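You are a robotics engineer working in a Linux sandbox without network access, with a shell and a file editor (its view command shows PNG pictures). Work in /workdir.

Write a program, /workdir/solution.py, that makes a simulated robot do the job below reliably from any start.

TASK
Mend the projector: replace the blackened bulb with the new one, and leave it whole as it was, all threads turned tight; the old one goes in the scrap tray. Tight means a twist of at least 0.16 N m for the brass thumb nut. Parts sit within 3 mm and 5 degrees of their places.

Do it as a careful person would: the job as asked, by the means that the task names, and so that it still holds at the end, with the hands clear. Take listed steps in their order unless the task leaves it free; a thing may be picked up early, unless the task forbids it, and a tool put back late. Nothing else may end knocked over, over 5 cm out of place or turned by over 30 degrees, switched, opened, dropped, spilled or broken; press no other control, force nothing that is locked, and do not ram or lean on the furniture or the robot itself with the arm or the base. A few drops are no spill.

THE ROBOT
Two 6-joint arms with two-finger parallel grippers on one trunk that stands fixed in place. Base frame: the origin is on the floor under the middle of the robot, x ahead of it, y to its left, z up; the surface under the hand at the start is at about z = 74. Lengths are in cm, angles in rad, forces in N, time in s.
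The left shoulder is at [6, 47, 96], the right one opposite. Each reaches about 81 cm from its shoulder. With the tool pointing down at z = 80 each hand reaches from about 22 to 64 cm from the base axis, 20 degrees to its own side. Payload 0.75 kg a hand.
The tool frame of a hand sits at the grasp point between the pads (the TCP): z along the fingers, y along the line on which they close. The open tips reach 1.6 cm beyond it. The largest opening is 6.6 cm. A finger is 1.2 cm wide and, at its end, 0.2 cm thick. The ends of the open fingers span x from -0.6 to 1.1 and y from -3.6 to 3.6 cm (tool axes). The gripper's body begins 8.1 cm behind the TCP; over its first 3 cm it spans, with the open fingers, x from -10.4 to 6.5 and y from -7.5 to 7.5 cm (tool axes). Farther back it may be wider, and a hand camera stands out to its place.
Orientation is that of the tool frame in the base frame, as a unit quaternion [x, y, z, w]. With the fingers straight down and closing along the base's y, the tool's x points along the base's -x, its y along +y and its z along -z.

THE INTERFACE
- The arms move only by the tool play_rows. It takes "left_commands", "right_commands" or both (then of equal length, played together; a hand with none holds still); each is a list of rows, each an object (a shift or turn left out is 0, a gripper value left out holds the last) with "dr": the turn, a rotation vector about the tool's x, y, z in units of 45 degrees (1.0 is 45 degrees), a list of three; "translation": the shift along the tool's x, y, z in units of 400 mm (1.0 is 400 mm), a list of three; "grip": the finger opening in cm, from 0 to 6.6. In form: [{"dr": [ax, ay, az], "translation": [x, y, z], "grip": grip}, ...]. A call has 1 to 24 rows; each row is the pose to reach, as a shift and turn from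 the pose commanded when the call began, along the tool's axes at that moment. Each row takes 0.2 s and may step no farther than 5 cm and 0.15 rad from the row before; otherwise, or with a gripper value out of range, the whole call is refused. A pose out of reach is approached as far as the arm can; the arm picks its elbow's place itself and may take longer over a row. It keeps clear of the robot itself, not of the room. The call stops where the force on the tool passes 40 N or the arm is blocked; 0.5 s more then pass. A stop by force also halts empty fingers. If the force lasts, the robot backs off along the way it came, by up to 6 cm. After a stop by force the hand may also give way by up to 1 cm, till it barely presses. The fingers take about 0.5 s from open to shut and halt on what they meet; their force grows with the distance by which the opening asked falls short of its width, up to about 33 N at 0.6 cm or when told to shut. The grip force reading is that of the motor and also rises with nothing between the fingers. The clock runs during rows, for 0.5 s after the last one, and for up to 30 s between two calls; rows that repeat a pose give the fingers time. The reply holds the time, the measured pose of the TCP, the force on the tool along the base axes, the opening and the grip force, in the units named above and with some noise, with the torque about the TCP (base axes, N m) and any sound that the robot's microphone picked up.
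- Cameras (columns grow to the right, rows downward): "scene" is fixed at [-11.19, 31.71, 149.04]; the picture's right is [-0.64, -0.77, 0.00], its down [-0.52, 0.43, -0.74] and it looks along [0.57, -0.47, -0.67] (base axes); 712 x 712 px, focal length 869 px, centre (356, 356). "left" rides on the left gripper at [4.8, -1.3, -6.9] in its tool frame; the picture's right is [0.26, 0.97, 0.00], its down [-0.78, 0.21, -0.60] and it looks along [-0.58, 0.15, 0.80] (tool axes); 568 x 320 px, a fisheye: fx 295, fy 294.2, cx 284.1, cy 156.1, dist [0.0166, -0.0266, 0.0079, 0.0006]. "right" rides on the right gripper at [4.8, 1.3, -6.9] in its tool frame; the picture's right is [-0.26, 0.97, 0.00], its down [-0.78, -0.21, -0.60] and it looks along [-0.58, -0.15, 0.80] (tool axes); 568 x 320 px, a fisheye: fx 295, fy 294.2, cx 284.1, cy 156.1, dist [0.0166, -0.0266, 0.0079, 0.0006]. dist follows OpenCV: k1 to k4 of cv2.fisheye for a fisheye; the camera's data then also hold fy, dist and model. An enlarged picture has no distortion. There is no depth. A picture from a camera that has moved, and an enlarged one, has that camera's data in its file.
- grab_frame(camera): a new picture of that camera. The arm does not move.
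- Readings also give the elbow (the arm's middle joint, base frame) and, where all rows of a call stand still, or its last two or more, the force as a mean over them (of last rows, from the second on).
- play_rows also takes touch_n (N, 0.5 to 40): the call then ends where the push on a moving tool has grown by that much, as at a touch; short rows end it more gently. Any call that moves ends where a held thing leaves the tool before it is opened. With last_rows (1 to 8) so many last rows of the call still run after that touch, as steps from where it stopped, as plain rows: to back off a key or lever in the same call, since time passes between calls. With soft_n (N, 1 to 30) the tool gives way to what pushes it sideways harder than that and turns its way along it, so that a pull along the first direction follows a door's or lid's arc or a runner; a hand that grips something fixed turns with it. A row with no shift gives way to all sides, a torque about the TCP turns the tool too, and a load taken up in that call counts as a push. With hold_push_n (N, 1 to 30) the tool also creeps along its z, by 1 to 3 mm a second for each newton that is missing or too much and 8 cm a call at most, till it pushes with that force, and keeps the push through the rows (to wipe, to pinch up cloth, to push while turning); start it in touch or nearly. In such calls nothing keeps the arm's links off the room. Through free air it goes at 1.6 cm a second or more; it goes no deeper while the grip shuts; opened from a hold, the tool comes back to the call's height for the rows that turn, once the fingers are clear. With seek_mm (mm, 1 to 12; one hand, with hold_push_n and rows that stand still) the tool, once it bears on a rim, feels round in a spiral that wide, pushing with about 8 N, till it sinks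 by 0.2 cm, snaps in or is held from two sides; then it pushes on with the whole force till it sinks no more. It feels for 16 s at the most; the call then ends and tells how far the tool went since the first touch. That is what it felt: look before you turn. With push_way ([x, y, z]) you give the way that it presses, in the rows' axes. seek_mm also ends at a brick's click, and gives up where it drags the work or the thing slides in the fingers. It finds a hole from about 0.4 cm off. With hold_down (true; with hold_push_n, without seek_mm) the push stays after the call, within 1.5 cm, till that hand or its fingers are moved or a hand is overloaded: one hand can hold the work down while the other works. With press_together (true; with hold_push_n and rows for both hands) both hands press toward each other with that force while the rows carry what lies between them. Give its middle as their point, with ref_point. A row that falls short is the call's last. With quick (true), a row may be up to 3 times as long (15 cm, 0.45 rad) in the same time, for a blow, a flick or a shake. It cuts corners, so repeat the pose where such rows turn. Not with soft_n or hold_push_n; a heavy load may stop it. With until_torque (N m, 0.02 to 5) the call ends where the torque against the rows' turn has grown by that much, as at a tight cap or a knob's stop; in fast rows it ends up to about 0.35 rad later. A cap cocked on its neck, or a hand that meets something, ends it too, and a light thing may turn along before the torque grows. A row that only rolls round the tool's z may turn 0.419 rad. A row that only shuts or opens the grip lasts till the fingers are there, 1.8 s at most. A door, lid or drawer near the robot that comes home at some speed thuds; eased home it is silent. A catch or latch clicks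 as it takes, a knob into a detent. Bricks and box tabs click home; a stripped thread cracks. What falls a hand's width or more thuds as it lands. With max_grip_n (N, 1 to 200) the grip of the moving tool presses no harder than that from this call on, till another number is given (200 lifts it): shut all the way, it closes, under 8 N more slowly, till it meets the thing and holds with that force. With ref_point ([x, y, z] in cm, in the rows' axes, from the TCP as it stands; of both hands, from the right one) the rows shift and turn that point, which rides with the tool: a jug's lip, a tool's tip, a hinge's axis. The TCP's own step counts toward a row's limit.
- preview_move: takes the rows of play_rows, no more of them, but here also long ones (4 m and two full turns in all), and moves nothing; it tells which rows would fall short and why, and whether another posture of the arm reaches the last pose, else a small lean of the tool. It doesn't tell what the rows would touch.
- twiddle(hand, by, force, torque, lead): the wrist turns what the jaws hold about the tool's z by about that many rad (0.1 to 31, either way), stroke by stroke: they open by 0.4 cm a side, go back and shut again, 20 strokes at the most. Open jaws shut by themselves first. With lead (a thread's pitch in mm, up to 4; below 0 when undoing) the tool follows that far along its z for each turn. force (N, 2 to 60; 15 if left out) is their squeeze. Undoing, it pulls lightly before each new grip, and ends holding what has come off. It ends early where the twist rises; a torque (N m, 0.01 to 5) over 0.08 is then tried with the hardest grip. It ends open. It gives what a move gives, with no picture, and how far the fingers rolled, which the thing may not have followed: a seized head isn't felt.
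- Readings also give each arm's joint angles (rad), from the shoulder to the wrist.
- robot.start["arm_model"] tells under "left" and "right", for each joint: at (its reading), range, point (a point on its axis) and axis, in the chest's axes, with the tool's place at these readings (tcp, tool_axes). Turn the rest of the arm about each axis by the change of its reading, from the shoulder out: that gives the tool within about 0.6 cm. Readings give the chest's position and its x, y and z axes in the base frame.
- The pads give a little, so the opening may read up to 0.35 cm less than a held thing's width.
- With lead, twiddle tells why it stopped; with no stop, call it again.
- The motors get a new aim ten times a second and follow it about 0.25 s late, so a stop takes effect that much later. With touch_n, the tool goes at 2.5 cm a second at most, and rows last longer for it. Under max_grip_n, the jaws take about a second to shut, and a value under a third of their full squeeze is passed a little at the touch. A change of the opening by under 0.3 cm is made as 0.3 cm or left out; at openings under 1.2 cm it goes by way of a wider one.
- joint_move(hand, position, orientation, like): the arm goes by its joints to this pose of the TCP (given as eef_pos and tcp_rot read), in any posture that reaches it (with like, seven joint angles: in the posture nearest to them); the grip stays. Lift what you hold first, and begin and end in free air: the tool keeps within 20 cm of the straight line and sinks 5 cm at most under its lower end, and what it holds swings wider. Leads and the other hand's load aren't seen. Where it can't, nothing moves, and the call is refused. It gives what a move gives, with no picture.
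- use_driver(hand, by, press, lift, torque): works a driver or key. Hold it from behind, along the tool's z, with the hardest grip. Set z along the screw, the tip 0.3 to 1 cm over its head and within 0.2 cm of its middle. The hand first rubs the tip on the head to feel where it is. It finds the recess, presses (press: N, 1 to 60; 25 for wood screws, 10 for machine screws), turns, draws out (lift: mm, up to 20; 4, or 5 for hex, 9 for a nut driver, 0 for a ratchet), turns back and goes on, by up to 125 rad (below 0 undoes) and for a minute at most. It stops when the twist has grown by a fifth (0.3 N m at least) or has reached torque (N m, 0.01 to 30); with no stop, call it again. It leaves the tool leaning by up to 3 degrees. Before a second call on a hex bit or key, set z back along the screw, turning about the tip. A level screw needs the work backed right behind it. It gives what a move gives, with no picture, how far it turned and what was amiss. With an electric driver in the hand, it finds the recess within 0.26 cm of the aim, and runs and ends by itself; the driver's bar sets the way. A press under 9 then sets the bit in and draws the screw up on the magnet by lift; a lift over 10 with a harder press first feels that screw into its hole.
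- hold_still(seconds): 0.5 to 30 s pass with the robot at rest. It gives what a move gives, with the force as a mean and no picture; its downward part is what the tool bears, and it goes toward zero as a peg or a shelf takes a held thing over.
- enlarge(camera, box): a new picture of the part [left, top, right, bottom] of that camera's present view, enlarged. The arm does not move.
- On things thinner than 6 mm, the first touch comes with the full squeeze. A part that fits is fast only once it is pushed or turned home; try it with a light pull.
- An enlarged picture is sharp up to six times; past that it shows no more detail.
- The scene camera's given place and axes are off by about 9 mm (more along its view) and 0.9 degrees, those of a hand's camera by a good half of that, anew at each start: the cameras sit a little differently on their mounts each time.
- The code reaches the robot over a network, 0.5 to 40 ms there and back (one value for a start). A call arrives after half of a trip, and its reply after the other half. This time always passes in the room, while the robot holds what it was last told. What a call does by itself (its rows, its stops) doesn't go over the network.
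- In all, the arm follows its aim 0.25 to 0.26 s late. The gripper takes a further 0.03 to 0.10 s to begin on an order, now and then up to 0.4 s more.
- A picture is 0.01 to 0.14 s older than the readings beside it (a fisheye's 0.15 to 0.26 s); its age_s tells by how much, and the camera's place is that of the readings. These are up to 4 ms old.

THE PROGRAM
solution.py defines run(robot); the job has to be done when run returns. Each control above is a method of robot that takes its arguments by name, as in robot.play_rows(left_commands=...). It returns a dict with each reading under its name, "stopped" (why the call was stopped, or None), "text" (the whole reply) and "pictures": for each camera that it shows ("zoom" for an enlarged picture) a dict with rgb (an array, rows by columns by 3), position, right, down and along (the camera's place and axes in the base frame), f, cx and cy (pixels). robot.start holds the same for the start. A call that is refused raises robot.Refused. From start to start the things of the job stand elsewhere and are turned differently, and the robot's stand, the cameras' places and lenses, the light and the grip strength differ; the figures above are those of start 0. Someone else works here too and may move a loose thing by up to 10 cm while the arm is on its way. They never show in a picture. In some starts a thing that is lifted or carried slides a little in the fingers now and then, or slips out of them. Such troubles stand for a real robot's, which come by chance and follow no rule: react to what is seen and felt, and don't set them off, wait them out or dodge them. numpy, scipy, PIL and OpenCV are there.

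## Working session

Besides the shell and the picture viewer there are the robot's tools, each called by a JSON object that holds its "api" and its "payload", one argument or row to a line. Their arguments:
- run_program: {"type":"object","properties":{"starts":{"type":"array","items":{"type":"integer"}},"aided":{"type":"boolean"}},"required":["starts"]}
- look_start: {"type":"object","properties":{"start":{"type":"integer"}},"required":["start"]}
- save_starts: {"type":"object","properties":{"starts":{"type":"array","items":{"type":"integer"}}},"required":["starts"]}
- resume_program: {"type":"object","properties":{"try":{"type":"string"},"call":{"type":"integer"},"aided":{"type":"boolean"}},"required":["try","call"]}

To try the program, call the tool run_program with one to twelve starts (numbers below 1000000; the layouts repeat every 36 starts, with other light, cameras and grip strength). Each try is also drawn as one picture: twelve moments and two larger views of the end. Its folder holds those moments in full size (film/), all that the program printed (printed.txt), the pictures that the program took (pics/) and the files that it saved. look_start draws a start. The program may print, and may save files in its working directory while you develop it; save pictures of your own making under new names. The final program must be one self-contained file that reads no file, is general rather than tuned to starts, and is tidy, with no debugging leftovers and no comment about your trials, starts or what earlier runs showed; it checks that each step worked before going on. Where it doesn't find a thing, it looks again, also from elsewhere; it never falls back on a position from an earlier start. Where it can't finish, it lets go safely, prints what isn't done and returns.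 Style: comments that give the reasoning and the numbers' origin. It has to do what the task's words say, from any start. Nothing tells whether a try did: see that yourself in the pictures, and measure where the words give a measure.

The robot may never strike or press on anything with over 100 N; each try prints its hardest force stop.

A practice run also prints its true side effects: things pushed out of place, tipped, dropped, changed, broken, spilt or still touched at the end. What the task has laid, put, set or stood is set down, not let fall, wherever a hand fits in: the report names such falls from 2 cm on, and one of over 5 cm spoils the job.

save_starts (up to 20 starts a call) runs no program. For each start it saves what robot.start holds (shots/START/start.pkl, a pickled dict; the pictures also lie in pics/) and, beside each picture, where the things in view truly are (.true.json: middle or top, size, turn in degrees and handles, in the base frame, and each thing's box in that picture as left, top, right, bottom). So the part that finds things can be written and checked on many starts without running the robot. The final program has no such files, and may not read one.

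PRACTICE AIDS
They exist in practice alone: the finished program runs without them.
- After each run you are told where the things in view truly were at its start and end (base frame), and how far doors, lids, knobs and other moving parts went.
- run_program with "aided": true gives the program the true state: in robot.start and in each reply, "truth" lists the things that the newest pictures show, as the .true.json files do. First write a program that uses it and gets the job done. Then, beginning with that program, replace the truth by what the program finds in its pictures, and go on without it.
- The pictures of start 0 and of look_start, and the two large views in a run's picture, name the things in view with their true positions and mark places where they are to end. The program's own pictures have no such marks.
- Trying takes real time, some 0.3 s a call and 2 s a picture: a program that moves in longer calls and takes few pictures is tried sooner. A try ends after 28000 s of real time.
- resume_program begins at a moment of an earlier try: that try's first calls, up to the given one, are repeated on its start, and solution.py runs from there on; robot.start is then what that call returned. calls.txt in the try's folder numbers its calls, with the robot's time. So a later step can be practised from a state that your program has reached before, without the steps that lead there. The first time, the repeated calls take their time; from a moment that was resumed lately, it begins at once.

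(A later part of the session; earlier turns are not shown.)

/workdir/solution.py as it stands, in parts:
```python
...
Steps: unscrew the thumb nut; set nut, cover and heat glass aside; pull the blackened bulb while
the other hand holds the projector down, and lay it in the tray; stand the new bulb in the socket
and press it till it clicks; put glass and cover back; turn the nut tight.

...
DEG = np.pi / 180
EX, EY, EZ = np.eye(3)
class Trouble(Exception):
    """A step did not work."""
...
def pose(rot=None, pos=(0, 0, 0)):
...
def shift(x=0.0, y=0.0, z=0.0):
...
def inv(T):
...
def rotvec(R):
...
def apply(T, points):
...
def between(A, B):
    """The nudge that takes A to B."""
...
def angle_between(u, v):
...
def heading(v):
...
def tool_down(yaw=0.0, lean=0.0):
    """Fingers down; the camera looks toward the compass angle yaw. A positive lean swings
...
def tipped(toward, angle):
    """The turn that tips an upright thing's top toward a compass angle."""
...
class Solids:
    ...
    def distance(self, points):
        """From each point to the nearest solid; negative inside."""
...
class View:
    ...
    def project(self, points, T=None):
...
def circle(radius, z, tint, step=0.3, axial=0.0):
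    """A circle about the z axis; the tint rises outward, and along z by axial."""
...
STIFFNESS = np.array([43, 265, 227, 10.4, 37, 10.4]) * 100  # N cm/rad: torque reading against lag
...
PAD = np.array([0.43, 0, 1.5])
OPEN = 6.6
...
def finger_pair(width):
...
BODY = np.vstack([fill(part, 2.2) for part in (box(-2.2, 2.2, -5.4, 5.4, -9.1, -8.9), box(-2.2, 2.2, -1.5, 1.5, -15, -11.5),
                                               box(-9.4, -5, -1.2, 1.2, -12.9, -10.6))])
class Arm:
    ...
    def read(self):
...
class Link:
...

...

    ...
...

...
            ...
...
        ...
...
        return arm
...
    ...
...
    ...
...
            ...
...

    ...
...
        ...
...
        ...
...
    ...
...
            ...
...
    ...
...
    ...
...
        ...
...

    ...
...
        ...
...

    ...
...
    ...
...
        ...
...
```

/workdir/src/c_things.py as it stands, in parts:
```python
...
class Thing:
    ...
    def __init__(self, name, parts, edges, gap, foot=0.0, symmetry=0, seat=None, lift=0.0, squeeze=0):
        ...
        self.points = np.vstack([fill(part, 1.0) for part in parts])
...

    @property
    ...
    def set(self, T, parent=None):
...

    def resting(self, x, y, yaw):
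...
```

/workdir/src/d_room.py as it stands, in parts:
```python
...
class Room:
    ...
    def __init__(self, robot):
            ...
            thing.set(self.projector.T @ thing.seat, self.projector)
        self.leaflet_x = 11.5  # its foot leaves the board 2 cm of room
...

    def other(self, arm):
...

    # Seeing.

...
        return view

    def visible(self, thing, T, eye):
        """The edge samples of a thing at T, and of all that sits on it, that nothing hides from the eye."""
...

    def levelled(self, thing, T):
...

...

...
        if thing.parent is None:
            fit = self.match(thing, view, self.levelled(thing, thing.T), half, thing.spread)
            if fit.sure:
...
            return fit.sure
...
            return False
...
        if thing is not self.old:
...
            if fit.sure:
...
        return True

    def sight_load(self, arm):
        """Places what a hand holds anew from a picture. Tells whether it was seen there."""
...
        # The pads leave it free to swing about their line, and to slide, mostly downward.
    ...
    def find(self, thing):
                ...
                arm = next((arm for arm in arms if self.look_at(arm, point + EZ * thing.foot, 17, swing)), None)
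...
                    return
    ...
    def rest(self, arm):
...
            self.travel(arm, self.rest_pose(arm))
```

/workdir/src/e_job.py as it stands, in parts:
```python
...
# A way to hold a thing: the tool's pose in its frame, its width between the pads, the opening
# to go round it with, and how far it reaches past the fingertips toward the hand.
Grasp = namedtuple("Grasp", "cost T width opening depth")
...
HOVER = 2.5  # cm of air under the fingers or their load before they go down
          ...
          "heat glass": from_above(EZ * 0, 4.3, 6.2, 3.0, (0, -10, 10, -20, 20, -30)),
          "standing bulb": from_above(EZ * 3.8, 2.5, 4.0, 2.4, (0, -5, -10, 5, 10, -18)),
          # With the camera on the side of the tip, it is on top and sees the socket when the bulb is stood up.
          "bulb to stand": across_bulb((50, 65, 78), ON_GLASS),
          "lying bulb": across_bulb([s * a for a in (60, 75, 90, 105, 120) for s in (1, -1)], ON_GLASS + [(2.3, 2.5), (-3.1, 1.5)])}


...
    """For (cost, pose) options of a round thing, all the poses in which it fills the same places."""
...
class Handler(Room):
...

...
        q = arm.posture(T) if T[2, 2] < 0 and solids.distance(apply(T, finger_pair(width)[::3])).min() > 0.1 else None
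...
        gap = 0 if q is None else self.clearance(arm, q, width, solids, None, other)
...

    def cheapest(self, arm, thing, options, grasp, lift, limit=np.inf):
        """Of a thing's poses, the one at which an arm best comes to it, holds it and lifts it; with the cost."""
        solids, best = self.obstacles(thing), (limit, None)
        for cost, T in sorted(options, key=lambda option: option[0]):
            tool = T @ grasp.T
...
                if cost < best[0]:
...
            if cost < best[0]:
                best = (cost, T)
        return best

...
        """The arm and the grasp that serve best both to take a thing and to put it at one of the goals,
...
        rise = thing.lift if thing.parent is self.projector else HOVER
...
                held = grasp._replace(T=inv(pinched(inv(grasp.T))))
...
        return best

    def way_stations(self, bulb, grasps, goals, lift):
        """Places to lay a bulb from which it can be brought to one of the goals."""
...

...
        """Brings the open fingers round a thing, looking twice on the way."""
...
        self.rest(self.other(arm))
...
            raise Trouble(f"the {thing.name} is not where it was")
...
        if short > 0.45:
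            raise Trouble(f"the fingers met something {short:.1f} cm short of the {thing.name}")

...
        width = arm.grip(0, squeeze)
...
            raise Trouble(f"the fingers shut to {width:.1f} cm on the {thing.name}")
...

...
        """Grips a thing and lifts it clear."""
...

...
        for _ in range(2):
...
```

```bash
cd /workdir
python3 - <<'E'
s=open('/workdir/src/e_job.py').read()
s=s.replace('''# to go round it with, and how far it reaches past the fingertips toward the hand.
Grasp = namedtuple("Grasp", "cost T width opening depth")''','''# to go round it with, and how far it reaches past the fingertips toward the hand.
Grasp = namedtuple("Grasp", "cost T width opening depth")
FIRM = 25  # N: the most that a push fit takes''')
a=s.index("    def strain(self"); b=s.index("    def way_stations(")
s=s[:a]+'''    def strain(self, arm, T, width, solids, force=0):
        """A cost for a pose that grows as it nears an obstacle or a joint's limit, and with
        how far the soft joints give sideways under an upright force."""
        q = arm.posture(T) if T[2, 2] < 0 and solids.distance(apply(T, finger_pair(width)[::3])).min() > 0.1 else None
        other = self.pressing and self.pressing.balls(self.pressing.q, 0)
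        gap = 0 if q is None else self.clearance(arm, q, width, solids, None, other)
        if gap <= 0.1:
            return np.inf
        J = arm.jacobian(q, PAD)[3:] if force else np.zeros((3, 6))
        return 0.5 / min(gap, 2.5) + 0.04 / (arm.slack(q) + 0.02) + np.linalg.norm(J[:2] @ (J[2] * force / STIFFNESS))

    def cheapest(self, arm, thing, options, grasp, lift, limit=np.inf):
        """Of a thing's poses, the one at which an arm best comes to it, holds it and lifts it; with the cost."""
        solids, best = self.obstacles(thing), (limit, None)
        for cost, T in sorted(options, key=lambda option: option[0]):
            tool = T @ grasp.T
            force = FIRM if isinstance(thing, Bulb) and min(T[2, 2], -grasp.T[2, 2]) > 0.9 else 0
            for X, width, load in ((tool, grasp.opening, force), (shift(0, 0, lift) @ tool, grasp.width, 0),
                                   (tool @ shift(0, 0, -grasp.depth - HOVER), grasp.opening, 0)):
                if cost < best[0]:
                    cost += self.strain(arm, X, width, solids, load)
            if cost < best[0]:
                best = (cost, T)
        return best

    def plan(self, thing, grasps, goals=None, lift=HOVER):
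        """The arm and the grasp that serve best both to take a thing and to put it at one of the goals,
        coming down by lift."""
        starts = [(0.0, thing.T)] if thing is self.cover else spins([(0.0, thing.T)])
        rise = thing.lift if thing.parent is self.projector else HOVER
        best = Plan(np.inf, None, None)
        for grasp, arm in itertools.product(grasps, [arm for arm in self.arms if arm is not self.pressing]):
            cost, start = self.cheapest(arm, thing, starts, grasp, rise, best.cost - grasp.cost)
            if start is not None and goals is not None:
                held = grasp._replace(T=inv(pinched(inv(grasp.T))))
                put, goal = self.cheapest(arm, thing, goals, held, lift, best.cost - grasp.cost - cost)
                cost += np.inf if goal is None else put
            if start is not None and grasp.cost + cost < best.cost:
                best = Plan(grasp.cost + cost, arm, grasp._replace(T=inv(thing.T) @ start @ grasp.T))
        return best

'''+s[b:]
s=s.replace("def spins(options, step):","def spins(options, step=10):")
s=s.replace('FIRM = 25 ','Plan = namedtuple("Plan", "cost arm grasp")\nFIRM = 25 ')
s+='''
    def approach(self, plan, thing):
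        """Brings the open fingers round a thing, looking twice on the way."""
        _, arm, grasp = plan
        if arm is None:
            thing.lost = thing.parent is None
            raise Trouble(f"neither hand can get at the {thing.name}")
        self.rest(self.other(arm))
        self.travel(arm, thing.T @ grasp.T @ shift(0, 0, -grasp.depth - HOVER))
        planned, near = thing.T, grasp.T @ shift(0, 0, -grasp.depth - 0.6)
        if not self.sight(self.look(arm, OPEN), thing, 2.0):
            (thing.parent or thing).lost = True
            raise Trouble(f"the {thing.name} is not where it was")
        if np.linalg.norm(between(planned, thing.T)[3:5]) > 1.3:
            raise Trouble(f"the {thing.name} is not quite where it was")
        arm.move(thing.T @ near)
        self.sight(self.look(arm, grasp.opening), thing, 0.4)
        arm.settle(thing.T @ near, across=0.07)
        short = arm.advance(thing.T @ grasp.T, 0.5)
        if short > 0.45:
            raise Trouble(f"the fingers met something {short:.1f} cm short of the {thing.name}")

    def pinch(self, arm, thing, grasp, squeeze):
        # The pads give by up to 0.35 cm; a bulb's collar may get between them instead of its base.
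        width = arm.grip(0, squeeze)
        if not grasp.width - 0.45 < width < max(grasp.width + 0.15, 2.6):
            thing.lost = thing.parent is None
            raise Trouble(f"the fingers shut to {width:.1f} cm on the {thing.name}")
        thing.grasp = grasp

    def take(self, plan, thing):
        """Grips a thing and lifts it clear."""
        self.approach(plan, thing)
        self.pinch(plan.arm, thing, plan.grasp, thing.squeeze)
        self.lift(plan.arm, thing)

    def lift(self, arm, thing):
        """Raises a gripped thing clear of its place, going higher if it slides in the fingers."""
        top = thing.T[2, 3] + (thing.lift if thing.parent is self.projector else HOVER)
        thing.parent, thing.local = arm, pinched(inv(arm.T) @ thing.T)
        for _ in range(2):
            if top - thing.T[2, 3] > 0.4:
                arm.move(shift(0, 0, top - thing.T[2, 3]) @ arm.T, 4.0, False)
                self.check_load(arm)

    def check_load(self, arm):
        thing = self.load(arm)
        if arm.width < thing.grasp.width - 0.7:
            thing.set(thing.T)
            thing.lost = True
            raise Trouble(f"the {thing.name} slipped out of the fingers")
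        # The blackened bulb does not stand out against the black fingers.
        if thing is not self.old:
            self.sight_load(arm)

    def carry(self, arm, goals, lift):
        """Carries the load to lift cm above the best of the goals, and gives that goal."""
        thing = self.load(arm)
        _, goal = self.cheapest(arm, thing, goals, thing.grasp._replace(T=inv(thing.local)), lift)
        if goal is None:
            raise Trouble(f"the {arm.side} arm cannot bring the {thing.name} to its place")
        self.rest(self.other(arm))
        self.travel(arm, shift(0, 0, lift) @ goal @ inv(thing.local))
        self.check_load(arm)
        return goal

    def let_go(self, arm, grasp):
        arm.grip(grasp.opening)
        arm.move(arm.T @ shift(0, 0, -grasp.depth - HOVER), 4.0, False)

    def set_down(self, arm, goal):
        """Lowers the load onto the floor at the goal, which it is above, and lets go."""
        thing = self.load(arm)
        arm.move(shift(0, 0, 1.5) @ goal @ inv(thing.local))
        short = arm.advance(shift(0, 0, -0.8) @ goal @ inv(thing.local)) - 0.8
        if short > 1.3:
            raise Trouble(f"something is under the {thing.name}")
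        thing.set(self.levelled(thing, thing.T))
        self.let_go(arm, thing.grasp)
        thing.lost = not self.sight(self.look(arm, OPEN), thing, 2.0)

    def insert(self, arm, goal, leeway):
        """Lowers the load into its seat, a pose on the projector, trying a little to each side where
        it catches. It is in once it is within leeway cm of the seat's height."""
        thing = self.load(arm)
        ring = [np.array([np.cos(a), np.sin(a), 0]) for a in np.arange(12) * 30 * DEG]
        for offset in [np.zeros(3)] + [0.16 * way for way in ring[::2]] + [0.3 * way for way in ring[1::2]]:
            T = shift(*offset) @ self.projector.T @ goal @ inv(thing.local)
            for height, step in ((1.9, 0.6), (-0.5, 0.25)):
                above = shift(0, 0, arm.T[2, 3] - T[2, 3]) @ T
                if above[2, 3] - T[2, 3] > height + 0.6:
                    arm.settle(above, thing.local[:3, 3])
                    if arm.advance(shift(0, 0, height) @ T, step) > 0.45:
                        break
            self.check_load(arm)
            if thing.T[2, 3] - (self.projector.T @ goal)[2, 3] < leeway:
                thing.set(thing.T, self.projector)
                return
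            arm.move(shift(0, 0, 0.9) @ arm.T, 2.0, False)
        raise Trouble(f"the {thing.name} does not go into its seat")
'''
open('/workdir/src/e_job.py','w').write(s)

s=open('/workdir/src/c_things.py').read()
s=s.replace("        self.parent, self.local = None, None\n","        self.parent, self.local, self.grasp = None, None, None\n        self.lost = True  # it has to be searched for\n")
s=s.replace('''        self.parent, self.local = parent, T if parent is None else inv(parent.T) @ T
''','''        self.parent, self.local, self.lost = parent, T if parent is None else inv(parent.T) @ T, False
''')
open('/workdir/src/c_things.py','w').write(s)

s=open('/workdir/src/d_room.py').read()
s=s.replace("  # its foot leaves the board 2 cm of room\n","  # its foot leaves the board 2 cm of room\n        self.pressing = None  # the arm that holds the projector down\n")
s=s.replace('''    # Seeing.

''','''    # Seeing.

    def look(self, arm, opening=None):
        """A picture from a hand, with the other arm masked. An empty hand first goes to the opening."""
        if opening and self.load(arm) is None and abs(arm.width - opening) > 0.3:
            arm.grip(opening)
        view, other = arm.look(), self.other(arm)
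        centres, radii, _ = other.balls(other.q, other.width)
        mask, ahead = view.mask.astype(np.uint8), apply(inv(view.T), centres)
        sizes = (radii + 0.7) * view.f[0] / np.linalg.norm(ahead, axis=1)
        for uv, size in zip(view.project(centres)[ahead[:, 2] > 0], sizes[ahead[:, 2] > 0]):
            cv2.circle(mask, (int(uv[0]), int(uv[1])), int(size), 1, -1)
        view.mask = mask > 0
        return view

''')
a=s.index("    def levelled("); b=s.index("    def sight_load(")
s=s[:a]+'''    def levelled(self, thing, T):
        """The pose in which a thing that is about at T would rest; a bulb may lie in the tray."""
        T = thing.resting(T[0, 3], T[1, 3], thing.yaw(T))
        return shift(0, 0, 0.4) @ T if isinstance(thing, Bulb) and self.in_tray(T) else T

    def in_tray(self, T):
        return self.tray.local is not None and (np.abs(apply(inv(self.tray.T), T[:3, 3])[:2]) < (2.4, 4.4)).all()

    def sight(self, view, thing, half):
        """Places a thing anew from a picture, if it is within half cm of where it was. Tells whether it is."""
        if thing.parent is None:
            fit = self.match(thing, view, self.levelled(thing, thing.T), half, thing.spread)
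            if fit.sure:
                thing.set(fit.T)
            return fit.sure
        if not self.sight(view, self.projector, half):
            return False
        # What sits on the projector has a millimetre or so of play there.
        if thing is not self.old:
            fit = self.fit(thing, view, thing.T, np.array([0.3 * DEG, 0.3 * DEG, 1.5 * DEG, 0.08, 0.08, 0.1]), 0.15)
            if fit.sure:
                thing.set(fit.T, self.projector)
        return True

'''+s[b:]
s=s.replace("thing, view, tool = self.load(arm), arm.look(), arm.T","thing, view, tool = self.load(arm), self.look(arm), arm.T")
s=s.replace("if arm and self.search(arm.look(), thing, point):","if arm and self.search(self.look(arm, OPEN), thing, point):")
s=s.replace('''                if self.load(arm) is None and arm.width < OPEN - 0.4:
                    arm.grip(OPEN)
''','')
s=s.replace("        if np.linalg.norm(arm.T[:3, 3] - self.rest_pose(arm)[:3, 3]) > 5:","        if arm is not self.pressing and np.linalg.norm(arm.T[:3, 3] - self.rest_pose(arm)[:3, 3]) > 5:")
open('/workdir/src/d_room.py','w').write(s)
E
cat > src/f_job.py <<'E'


# ------------------------------------------------------------------ the job

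STROKE = 2.85  # the last joint turns the nut between these readings, plus and minus
THREAD = 0.78  # cm that the nut rises till it is off, at a pitch of 1 mm


class Job(Handler):
    """The steps. Each goes on from whatever state it finds, so that it can be called again after trouble."""

    def recall(self, *things):
        for thing in things:
            if thing.lost:
                self.find(thing)

    def holder(self, thing):
        return thing.parent if thing.parent in self.arms else None

    def seats(self, thing):
        seat = [(0.0, self.projector.T @ thing.seat)]
        return seat if thing is self.cover else spins(seat)

    # The nut.

    def round_nut(self, arm, roll, above=0.0):
        """The most upright pose with the pads round the nut and the last joint at the reading roll; and its lean."""
        point = apply(self.nut.T, (0, 0, 0.5 + above))
        home = heading(arm.shoulder - point)
        for lean in np.arange(0, 30, 0.5) * DEG:
            frame = pose(tipped(home, lean), point)
            q = arm.posture(frame @ pads_at((0, 0, 0), home + np.pi, CENTRED))
            if q is not None:
                return frame @ pads_at((0, 0, 0), home + np.pi - arm.clockwise * (roll - q[5]), CENTRED), lean
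        return None, np.inf

    def come_to_nut(self, way):
        """Brings the fingers of the better placed arm round the nut, ready to turn it (way 1 tightens)."""
        self.recall(self.projector)
        arm = min(self.arms, key=lambda arm: self.round_nut(arm, 0)[1] + (1.5 * DEG if arm.side == "right" else 0))
        roll = -way * arm.clockwise * STROKE
        self.rest(self.other(arm))
        self.travel(arm, self.round_nut(arm, roll, 1 + HOVER)[0])
        if not self.sight(self.look(arm, OPEN), self.nut, 2.0):
            self.projector.lost = True
            raise Trouble("the projector is not where it was")
        arm.grip(GRASPS["nut"][0].opening)
        arm.move(self.round_nut(arm, roll, 1.5)[0])
        self.sight(self.look(arm), self.nut, 0.4)
        arm.settle(self.round_nut(arm, roll, 1.5)[0], across=0.1)
        if arm.advance(self.round_nut(arm, roll)[0], 0.5) > 0.45:
            raise Trouble("the fingers met something short of the nut")
        return arm

    def grip_nut(self, arm, squeeze):
        """Centres the pads on the nut, so that they do not shove the projector, and shuts them."""
        if not self.sight(self.look(arm), self.nut, 0.5):
            self.projector.lost = True
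            raise Trouble("the nut is not where it was")
        arm.settle(self.round_nut(arm, arm.q[5])[0], across=0.06)
        self.pinch(arm, self.nut, GRASPS["nut"][0], squeeze)

    def nut_height(self):
        return self.nut.local[2, 3] - self.cover.local[2, 3]

    def turn_nut(self, arm, angle, **options):
        """Turns the gripped nut by an angle (above 0 tightens), and reckons how far that moved it along the stud."""
        before = arm.q[5]
        stopped = arm.spin(before + angle * arm.clockwise, **options)
        turns = (arm.q[5] - before) * arm.clockwise / (2 * np.pi)
        self.nut.local[2, 3] += np.clip(self.nut_height() - 0.1 * turns, 0, THREAD) - self.nut_height()
        return stopped

    def wind_back(self, arm, way):
        arm.grip(GRASPS["nut"][0].opening)
        arm.roll(-way * arm.clockwise * STROKE)

    def unscrew(self):
        nut = self.nut
        if nut.parent is not self.projector:
            return
        arm = self.come_to_nut(-1)
        for stroke in range(16):
            # Only breaking it loose takes a hard grip; a light one drags the projector less.
            self.grip_nut(arm, 26 if self.nut_height() < 0.1 else nut.squeeze)
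            self.turn_nut(arm, -STROKE - arm.q[5] * arm.clockwise)
            if self.nut_height() > THREAD - 0.02:
                # A pull of 1 cm makes about 6 N: too little to lift the projector by a nut that still holds.
                start = arm.T
                arm.move(shift(0, 0, 1.0) @ start, 2.0, False)
                if arm.T[2, 3] - start[2, 3] > 0.65:
                    nut.local[2, 3] += arm.T[2, 3] - start[2, 3]
                    return self.lift(arm, nut)
                arm.move(start, 2.0, False)
            self.wind_back(arm, -1)
        raise Trouble("the nut does not come off")

    # Cover, glass and nut, off and on.

    def park(self, thing, wish):
        if thing.parent is None:
            return self.recall(thing)
        self.recall(self.projector)
        spots = self.spots(thing, wish)
        goals = spots[:150] if thing is self.cover else spins(spots, 30)
        if not self.holder(thing):
            self.take(self.plan(thing, GRASPS[thing.name], goals), thing)
        arm = self.holder(thing)
        self.set_down(arm, self.carry(arm, goals, HOVER))

    def put_back(self, thing, leeway):
        projector = self.projector
        self.recall(projector, thing)
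        if not self.holder(thing):
            plan = self.plan(thing, GRASPS[thing.name], self.seats(thing), thing.lift)
            if plan.arm and thing is not self.nut:
                # The load will hide the seat, so the empty hand looks at it first, from where it will let go.
                _, goal = self.cheapest(plan.arm, thing, self.seats(thing), plan.grasp, thing.lift)
                self.rest(self.other(plan.arm))
                self.travel(plan.arm, shift(0, 0, 6.5) @ goal @ plan.grasp.T)
                self.sight_projector(plan.arm, True)
            self.take(plan, thing)
        arm = self.holder(thing)
        goal = inv(projector.T) @ self.carry(arm, self.seats(thing), thing.lift)
        if thing is self.nut:
            self.sight_projector(arm, True)
        self.insert(arm, goal, leeway)
        self.let_go(arm, thing.grasp)

    def sight_projector(self, arm, needed):
        if not self.sight(self.look(arm, OPEN), self.projector, 1.5) and needed:
            self.projector.lost = True
            raise Trouble("the projector is not where it was")

    # The bulbs.

    def hold_down(self, arm):
        """Presses the lamp plate beside the stud with shut fingers. Unheld, the projector lifts at 11 N."""
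        home, solids, options = heading(arm.shoulder - self.projector.T[:3, 3]), self.obstacles(), []
        for x, lean, swing, yaw in itertools.product((-1.5, 1.5), (35, 43, 50, 57), (-30, -15, 0, 15, 30), range(0, 360, 30)):
            T = pose(tipped(home + swing * DEG, lean * DEG) @ tool_down(yaw * DEG), apply(self.projector.T, (x, -0.75, 0))) @ shift(*-PAD)
            T = shift(0, 0, self.projector.T[2, 3] + 0.6 - apply(T, finger_pair(0))[:, 2].min()) @ T
            # The other hand will need the room over the bulb.
            room = np.hypot(*(apply(T, BODY) - self.old.T[:3, 3])[:, :2].T).min()
            if room > 7:
                options.append((self.strain(arm, T, 0, solids, 14) + 25 / room, T))
        cost, T = min(options, key=lambda option: option[0], default=(np.inf, None))
        if cost == np.inf:
            raise Trouble(f"the {arm.side} hand cannot hold the projector down")
        local = inv(self.projector.T) @ T
        self.rest(self.other(arm))
        self.travel(arm, T @ shift(0, 0, -6))
        self.sight_projector(arm, False)
        arm.grip(0, 5)
        arm.move(shift(0, 0, 0.6) @ self.projector.T @ local, 4.0)
        arm.settle(shift(0, 0, 0.6) @ self.projector.T @ local, across=0.12)
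        if arm.advance(shift(0, 0, -1.5) @ self.projector.T @ local) < 0.2:
            raise Trouble("the fingers did not meet the lamp plate")
        self.pressing = arm
        arm.push(-14)

    def stop_pressing(self):
        arm, self.pressing = self.pressing, None
        if arm:
            arm.push(0)
            arm.move(shift(0, 0, 1) @ arm.T, 2.0, False)
            arm.move(arm.T @ shift(0, 0, -5), 5.0, False)

    def pull_old(self):
        bulb, grasps = self.old, GRASPS["standing bulb"]
        if bulb.parent is not self.projector:
            return
        self.recall(self.projector, self.tray)
        goals = spins(self.sloping(self.tray_places()), 20)
        puller = self.plan(bulb, grasps, goals).arm or self.plan(bulb, grasps).arm or self.arms[0]
        self.hold_down(self.other(puller))
        plan = self.plan(bulb, grasps, goals)
        self.approach(plan if plan.arm else self.plan(bulb, grasps), bulb)
        self.pinch(puller, bulb, grasps[0], 28)
        start, seated = puller.T, inv(puller.T) @ bulb.T
        for force in range(8, 37, 4):
            puller.push(force)
            if puller.T[2, 3] - start[2, 3] > 1.6:
                break
        else:
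            puller.push(0)
            raise Trouble("the old bulb does not come out")
        bulb.parent, bulb.local = puller, pinched(seated)
        puller.move(shift(0, 0, max(bulb.lift, puller.T[2, 3] - start[2, 3])) @ start, 4.0, False)
        self.stop_pressing()
        self.check_load(puller)

    def relay(self, bulb, grasps, goals, lift):
        """Lays a bulb where a hand can take it on to the goals."""
        stations = self.way_stations(bulb, grasps, goals, lift)
        if not self.holder(bulb):
            plan = self.plan(bulb, GRASPS["lying bulb"], spins(stations))
            # The leaflet mostly stands well behind its bound, and it is light.
            if plan.arm is None:
                self.leaflet_x += 3
                plan = self.plan(bulb, GRASPS["lying bulb"], spins(stations))
            self.take(plan, bulb)
        arm = self.holder(bulb)
        self.set_down(arm, self.carry(arm, spins(stations) + spins(self.sloping(stations), 20), HOVER))
        self.recall(bulb)

    def scrap_old(self):
        bulb, tray = self.old, self.tray
        self.recall(tray, bulb)
        for _ in range(3):
            if not self.holder(bulb):
                if self.in_tray(bulb.T):
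                    return
                plan = self.plan(bulb, GRASPS["lying bulb"], spins(self.tray_places()))
                self.take(plan, bulb)
            arm = self.holder(bulb)
            goals = spins(self.tray_places()) + spins(self.sloping(self.tray_places()))
            if self.cheapest(arm, bulb, goals, bulb.grasp._replace(T=inv(bulb.local)), HOVER)[1] is None:
                self.relay(bulb, GRASPS["lying bulb"], spins(self.tray_places()), HOVER)
                continue
            goal = inv(tray.T) @ self.carry(arm, goals, HOVER + 1.5)
            if not self.sight(self.look(arm), tray, 1.5):
                self.find(tray)
                goals = spins(self.tray_places()) + spins(self.sloping(self.tray_places()))
                goal = inv(tray.T) @ self.carry(arm, goals, HOVER + 1.5)
            self.set_down(arm, tray.T @ goal)
            self.recall(bulb)
        if not self.in_tray(bulb.T):
            raise Trouble("the old bulb is not in the tray")

    def stand_new(self):
        bulb, grasps, projector = self.new, GRASPS["bulb to stand"], self.projector
        self.recall(projector, bulb)
        if not self.holder(bulb):
            plan = self.plan(bulb, grasps, self.seats(bulb), bulb.lift)
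            # At this cost the fingers would pass within about 2 mm of something.
            if plan.cost > 6:
                self.relay(bulb, grasps, self.seats(bulb), bulb.lift)
                plan = self.plan(bulb, grasps, self.seats(bulb), bulb.lift)
            self.take(plan, bulb)
        arm = self.holder(bulb)
        goal = inv(projector.T) @ self.carry(arm, self.seats(bulb), bulb.lift)
        self.sight_projector(arm, True)
        self.insert(arm, goal, 0.9)
        self.let_go(arm, bulb.grasp)

    def press_new(self):
        bulb = self.new
        self.recall(self.projector)
        plan = self.plan(bulb, GRASPS["standing bulb"])
        self.approach(plan, bulb)
        self.pinch(plan.arm, bulb, plan.grasp, 28)
        self.link.heard = ""
        for force in range(8, 33, 4):
            plan.arm.push(-force)
            if "click" in self.link.heard:
                break
        plan.arm.push(0)
        self.let_go(plan.arm, plan.grasp)
        if "click" not in self.link.heard:
            raise Trouble("the new bulb did not click")
        bulb.local = bulb.seat

    def tighten(self):
        raise Trouble("not written")

    # The whole.

    def recover(self):
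        """After trouble: empty hands open a little and back off, and a load is raised."""
        self.stop_pressing()
        for arm in self.arms:
            if arm.T[2, 3] < 95:
                if self.load(arm) is None:
                    arm.grip(min(arm.width + 1.2, OPEN))
                arm.move(shift(0, 0, 1.5) @ arm.T if self.load(arm) else arm.T @ shift(0, 0, -4), 3.0, False)

    def steps(self):
        nut, cover, glass = self.nut, self.cover, self.glass
        # The parts are set down at the board's far end, out of the way of bulbs and tray.
        return [("find the projector", self.survey),
                ("find the tray and the new bulb", lambda: self.recall(self.tray, self.new)),
                ("unscrew the nut", self.unscrew),
                ("set the nut aside", lambda: self.park(nut, (-6, 36))),
                ("set the cover aside", lambda: self.park(cover, (6, 30))),
                ("set the heat glass aside", lambda: self.park(glass, (-6, 29))),
                ("pull the old bulb", self.pull_old),
                ("lay the old bulb in the tray", self.scrap_old),
                ("stand the new bulb in the socket", self.stand_new),
                ("press the new bulb home", self.press_new),
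                ("put the heat glass back", lambda: self.put_back(glass, 0.3)),
                ("put the cover back", lambda: self.put_back(cover, 0.35)),
                ("put the nut on the stud", lambda: self.put_back(nut, 0.92)),
                ("turn the nut tight", self.tighten)]
E
cat > src/z_dev.py <<'E'


# ---- development only
import pickle, time as _time, copyreg, traceback
np.set_printoptions(precision=2, suppress=True, linewidth=200)
LOG = []; OFFSET = [0]; JOB = [None]; TRUTH = {}
def say(*a):
    with open('trace.txt', 'a') as f: print(f'[{len(LOG) + OFFSET[0]} {JOB[0].link.reading["time_s"] if JOB[0] and JOB[0].link.reading else 0:.0f}s]', *a, file=f)
_call = Link.call
def _logged(self, name, **kw):
    r = _call(self, name, **kw)
    d = dict(r); d['pictures'] = {c: {k: v for k, v in p.items() if k != 'rgb'} for c, p in r.get('pictures', {}).items()}
    d['est'] = {a.side: dict(T=a.T, q=a.q.copy(), mount=a.mount.copy(), width=a.width, aim=a.aim.copy()) for a in self.arms}
    d['extra'] = []
    if d['pictures']: d['things'] = [(t.name, None if t.local is None else t.T, getattr(t.parent, 'name', None) or getattr(t.parent, 'side', None)) for t in JOB[0].things]
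    LOG.append((name, kw, d))
    for t in r.get('truth') or []:
        if 'centre' in t: TRUTH[t['name']] = (t, len(LOG))
    if r.get('stopped'): say('STOP', name, r['stopped'])
    for l in r['text'].splitlines():
        if l.startswith('heard'): say(l)
    return r
Link.call = _logged
NAMES = {'projector': ('projector', (0, 9.8, 2.6)), 'cover': ('louvred cover', (0, 2.8, -4.9)), 'nut': ('brass thumb nut', (0, 0, .75)), 'heat glass': ('green heat glass', (0, 0, -4.3)),
         'old bulb': ('blackened bulb', (0, 0, 0)), 'new bulb': ('new bulb', (0, 0, 0)), 'tray': ('scrap tray', (0, 0, 1.1))}
def vs_truth(th, T=None):
    n, c = NAMES[th.name]; T = th.T if T is None else T
    if n not in TRUTH or TRUTH[n][1] < len(LOG) or not hasattr(JOB[0], 'origin'): return ''
    t = TRUTH[n][0]; p = np.array(t['centre']) - JOB[0].origin
    return f"TRUE {p} y{t['yaw']:.0f} t{t['tilt']} err {apply(T, c) - p}"
def brief(T): return f"{T[:3, 3]} rot {rotvec(T[:3, :3]) / DEG}"
def wrap(cls, name, after):
    f = getattr(cls, name)
    def g(self, *a, **k):
        t = _time.process_time(); r = f(self, *a, **k); after(self, r, _time.process_time() - t, *a, **k); return r
    setattr(cls, name, g)
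def _note(th, fit, tag):
    for e in LOG[::-1]:
        if e[2]['pictures']: e[2]['extra'].append((th.name, fit.T, fit.good, fit.shown, fit.score, tag)); break
def _match(self, fit, dt, th, view, start, half, sigma):
    _note(th, fit, 'match'); say(' match', th.name, 'OK' if fit.sure else 'NO', fit.good, fit.shown, f'{fit.score:.2f}', 'd', between(start, fit.T)[3:], between(start, fit.T)[:3] / DEG, vs_truth(th, fit.T))
wrap(Room, 'match', _match)
_fit = Room.fit; LAST = [None]
def _fit2(self, th, *a, **k):
    fit = _fit(self, th, *a, **k); LAST[0] = max([fit] + ([LAST[0]] if LAST[0] else []), key=lambda f: f.good * f.score); return fit
Room.fit = _fit2
_sl = Room.sight_load
def _sight_load(self, arm):
    th = self.load(arm); before = th.local; LAST[0] = None; r = _sl(self, arm); fit = LAST[0]; _note(th, fit, 'load'); d = between(before, th.local)
    say(' load', th.name, 'OK' if r else 'NO', fit.good, fit.shown, f'{fit.score:.2f}', 'd', d[3:], d[:3] / DEG, 'w', arm.width, vs_truth(th)); return r
Room.sight_load = _sight_load
wrap(Room, 'sight', lambda s, r, dt, view, th, half: th.parent and say(' seated', th.name, th.local[:3, 3] - th.seat[:3, 3], vs_truth(th)))
wrap(Room, 'search', lambda s, r, dt, view, th, c: say('search', th.name, r, c, f'{dt:.1f}s', brief(th.T) if r else ''))
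wrap(Room, 'place_camera', lambda s, r, dt, view, half: say('camera', f'{dt:.1f}s', r and (r.good, r.shown, between(view.T, r.T)[3:], between(view.T, r.T)[:3] / DEG)))
wrap(Room, 'calibrate', lambda s, r, dt, arm, half: say('calibrated', arm.side, r, arm.faults / DEG, arm.base[:3, 3], 'resid', [np.linalg.norm(between(f.T, arm.true(q) @ arm.mount)[3:]).round(2).item() for q, f, _ in arm.sightings]))
wrap(Arm, 'measure_mount', lambda s, r, dt: say('mount', s.side, r, s.mount[:3, 3]))
wrap(Room, 'travel', lambda s, r, dt, arm, T: say('travel', arm.side, T[:3, 3], 'q', arm.q, 'err', between(T, arm.T)[3:], f'{dt:.1f}s'))
wrap(Arm, 'advance', lambda s, r, dt, T, step=0.3: say(' advance', s.side, T[:3, 3], f'short {r:.2f}', 'F', s.force, 'err', between(T, s.T)[3:]))
wrap(Arm, 'push', lambda s, r, dt, force, **k: say(' push', s.side, force, 'at', s.T[:3, 3], 'F', s.force, 'w', s.width))
wrap(Arm, 'spin', lambda s, r, dt, reading, *a, **k: say(' spun', s.side, f'{s.q[5]:.3f} lag {s.aim[5] - s.q[5]:.3f}', 'F', s.force, 'M', s.torque, 'w', s.width))
wrap(Handler, 'pinch', lambda s, r, dt, arm, th, g, sq: say('pinch', th.name, arm.width, 'pad in thing', apply(inv(th.T) @ arm.T, PAD)))
wrap(Handler, 'plan', lambda s, r, dt, th, *a: say('plan', th.name, f'{r.cost:.1f} {dt:.1f}s', r.arm and (r.arm.side, f'lean {angle_between(r.grasp.T[:3, 2], -EZ) / DEG:.0f}', apply(r.grasp.T, PAD))))
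def dump(): pickle.dump(LOG, open('log.pkl', 'wb'))
def save_state(name, obj):
    link = obj.link
    robot, reading, link.robot, link.reading = link.robot, link.reading, None, None
    import io, zlib
    class P(pickle.Pickler):
        def reducer_override(self, o):
            if isinstance(o, (Grasp, Plan)): return (type(o), tuple(o))
            if isinstance(o, Thing): return (copyreg._reconstructor, (type(o), object, None), {k: v for k, v in o.__dict__.items() if k in ('name', 'parent', 'local', 'grasp', 'lost')})
            if globals().get(type(o).__name__) is type(o) and not isinstance(o, type): return (copyreg._reconstructor, (type(o), object, None), o.__dict__)
            return NotImplemented
        def persistent_id(self, o):
            if isinstance(o, type) and globals().get(o.__name__) is o: return o.__name__
            if isinstance(o, np.ndarray) and o.size > 50000: return (o.shape, o.dtype.str)
    f = io.BytesIO(); P(f).dump(obj); open(f'{name}_{len(LOG) + OFFSET[0]}.state', 'wb').write(zlib.compress(f.getvalue()))
    link.robot, link.reading = robot, reading
def load_state(robot, blob, n):
    import io, zlib, base64
    class U(pickle.Unpickler):
        def persistent_load(self, p): return globals()[p] if isinstance(p, str) else np.zeros(p[0], p[1])
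    job = U(io.BytesIO(zlib.decompress(base64.b64decode(blob)))).load()
    for t, fresh in zip(job.things, make_things()):
        for k, v in fresh.__dict__.items(): t.__dict__.setdefault(k, v)
    job.link.robot = robot; job.link.reading = robot.start; OFFSET[0] = n
    return job
def run(robot):
    job = JOB[0] = load_state(robot, BLOB, NCALL) if 'BLOB' in globals() else Job(robot)
    for t in robot.start.get('truth') or []:
        if 'nut' in t['name'] and 'centre' in t and not hasattr(job, 'origin'): job.origin = np.array(t['centre']) * [1, 1, 0]
    try:
        for i, (name, step) in enumerate(job.steps()):
            if i < getattr(job, 'next_step', 0): continue
            if i >= globals().get('UNTIL', 99): break
            job.next_step = i; save_state(f's{i}', job); say('=====', i, name); dump()
            for attempt in range(globals().get('ATTEMPTS', 3)):
                try: step(); break
                except Trouble as e:
                    say('TROUBLE', e); print('trouble', name, e); job.recover()
            else: return
        job.next_step = i; save_state(f's{i}', job)
    except Exception: say(traceback.format_exc()); raise
    finally: dump()
E
cat > src/mk.py <<'E'
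import sys,base64,re
# mk.py [extra files] [state=PATH] [UNTIL=n] [ATTEMPTS=n] [final]
args=sys.argv[1:]
files=[f'/workdir/src/{f}.py' for f in ('a_geo','b_arm','c_things','d_room','e_job','f_job')+(() if 'final' in args else ('z_dev',))]+[a for a in args if a.endswith('.py')]
s=''.join(open(f).read() for f in files)
for a in args:
    if a.startswith('state='):
        n=int(re.search(r'_(\d+)\.state',a).group(1)); s+=f"\nBLOB={base64.b64encode(open(a[6:],'rb').read())!r}\nNCALL={n}\n"
    elif '=' in a: s+=a+'\n'
compile(s,'solution.py','exec'); open('/workdir/solution.py','w').write(s)
E
sed -i "s/'d_room','e_job')/'d_room','e_job','f_job')/" dev/v.py; python3 src/mk.py UNTIL=2 && wc -l solution.py
```

```text
1841 solution.py
```

{"api": "run_program", "payload": {
  "starts": [1,6,18,20],
  "aided": true
}}

```text
start 1: the program ran to its end; ended at 109 s after 55 calls; force stops 0; side effects: none; picture: runs/014_start1/film.png
truly, at the start (base frame, cm): louvred cover middle [36.7, 7.9, 84.3], turned -90.0 degrees; new bulb middle [28.4, -7.2, 76.3], turned -7.0 degrees; brass thumb nut middle [36.7, 5.1, 89.9], turned -90.0 degrees; scrap tray top [36.7, -12.8, 75.4], turned -90.0 degrees; projector middle [36.7, 14.9, 82.6], turned -90.0 degrees; scrap tray middle [36.7, -12.8, 76.1], turned -90.0 degrees; short lap board middle [36.7, 13.5, 75.4], turned -90.0 degrees
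truly, at the end (base frame, cm): louvred cover middle [36.7, 7.9, 84.3], turned -90.0 degrees; new bulb middle [28.4, -7.2, 76.3], turned -7.0 degrees; brass thumb nut middle [36.7, 5.1, 89.9], turned -90.0 degrees; scrap tray top [36.7, -12.8, 75.4], turned -90.0 degrees; scrap tray middle [36.7, -12.8, 76.1], turned -90.0 degrees; projector middle [36.7, 14.9, 82.6], turned -90.0 degrees; short lap board middle [36.7, 13.5, 75.4], turned -90.0 degrees; projector leaflet middle [63.9, 4.6, 87.3], turned -76.0 degrees

start 6: the program ran to its end; ended at 95 s after 46 calls; force stops 0; side effects: none; picture: runs/014_start6/film.png
truly, at the start (base frame, cm): louvred cover middle [41.7, -2.1, 84.3], turned -90.0 degrees; new bulb middle [36.7, -13.1, 76.2], turned -38.0 degrees; brass thumb nut middle [41.7, -4.9, 89.9], turned -90.0 degrees; scrap tray top [41.7, -22.8, 75.4], turned -90.0 degrees; projector middle [41.7, 4.9, 82.6], turned -90.0 degrees; short lap board middle [41.7, 3.5, 75.4], turned -90.0 degrees; scrap tray middle [41.7, -22.8, 76.1], turned -90.0 degrees
truly, at the end (base frame, cm): louvred cover middle [41.7, -2.1, 84.3], turned -90.0 degrees; new bulb middle [36.7, -13.1, 76.2], turned -38.0 degrees; brass thumb nut middle [41.7, -4.9, 89.9], turned -90.0 degrees; scrap tray top [41.7, -22.8, 75.4], turned -90.0 degrees; scrap tray middle [41.7, -22.8, 76.1], turned -90.0 degrees; projector leaflet middle [68.8, -8.4, 87.3], turned -98.0 degrees; projector middle [41.7, 4.9, 82.6], turned -90.0 degrees; short lap board middle [41.7, 3.5, 75.4], turned -90.0 degrees

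start 18: the program ran to its end; ended at 129 s after 62 calls; force stops 0; side effects: none; picture: runs/014_start18/film.png
truly, at the start (base frame, cm): louvred cover middle [51.7, 12.9, 84.3], turned -90.0 degrees; new bulb middle [50.8, 4.3, 76.2], turned -91.0 degrees; brass thumb nut middle [51.7, 10.1, 89.9], turned -90.0 degrees; scrap tray top [54.2, -9.1, 75.4], turned 33.0 degrees; projector middle [51.7, 19.9, 82.6], turned -90.0 degrees; scrap tray middle [54.2, -9.1, 76.1], turned 33.0 degrees; short lap board middle [51.7, 18.5, 75.4], turned -90.0 degrees
truly, at the end (base frame, cm): louvred cover middle [51.7, 12.9, 84.3], turned -90.0 degrees; new bulb middle [50.8, 4.3, 76.2], turned -91.0 degrees; brass thumb nut middle [51.7, 10.1, 89.9], turned -90.0 degrees; scrap tray top [54.2, -9.1, 75.4], turned 33.0 degrees; projector middle [51.7, 19.9, 82.6], turned -90.0 degrees; short lap board middle [51.7, 18.5, 75.4], turned -90.0 degrees; scrap tray middle [54.2, -9.1, 76.1], turned 33.0 degrees; projector leaflet middle [80.5, 14.1, 87.3], turned -99.0 degrees

start 20: the program ran to its end; ended at 117 s after 62 calls; force stops 0; side effects: none; picture: runs/014_start20/film.png
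truly, at the start (base frame, cm): louvred cover middle [36.7, 17.9, 84.3], turned -90.0 degrees; new bulb middle [47.2, 8.9, 76.0], turned -35.0 degrees; brass thumb nut middle [36.7, 15.1, 89.9], turned -90.0 degrees; scrap tray top [39.4, -3.8, 75.4], turned -84.0 degrees; scrap tray middle [39.4, -3.8, 76.1], turned -84.0 degrees; projector middle [36.7, 24.9, 82.6], turned -90.0 degrees; projector leaflet middle [60.1, 34.2, 87.3], turned -84.0 degrees; short lap board middle [36.7, 23.5, 75.4], turned -90.0 degrees
truly, at the end (base frame, cm): louvred cover middle [36.7, 17.9, 84.3], turned -90.0 degrees; new bulb middle [47.2, 8.9, 76.0], turned -35.0 degrees; brass thumb nut middle [36.7, 15.1, 89.9], turned -90.0 degrees; scrap tray top [39.4, -3.8, 75.4], turned -84.0 degrees; scrap tray middle [39.4, -3.8, 76.1], turned -84.0 degrees; projector middle [36.7, 24.9, 82.6], turned -90.0 degrees; short lap board middle [36.7, 23.5, 75.4], turned -90.0 degrees; projector leaflet middle [60.1, 34.2, 87.3], turned -84.0 degrees
```

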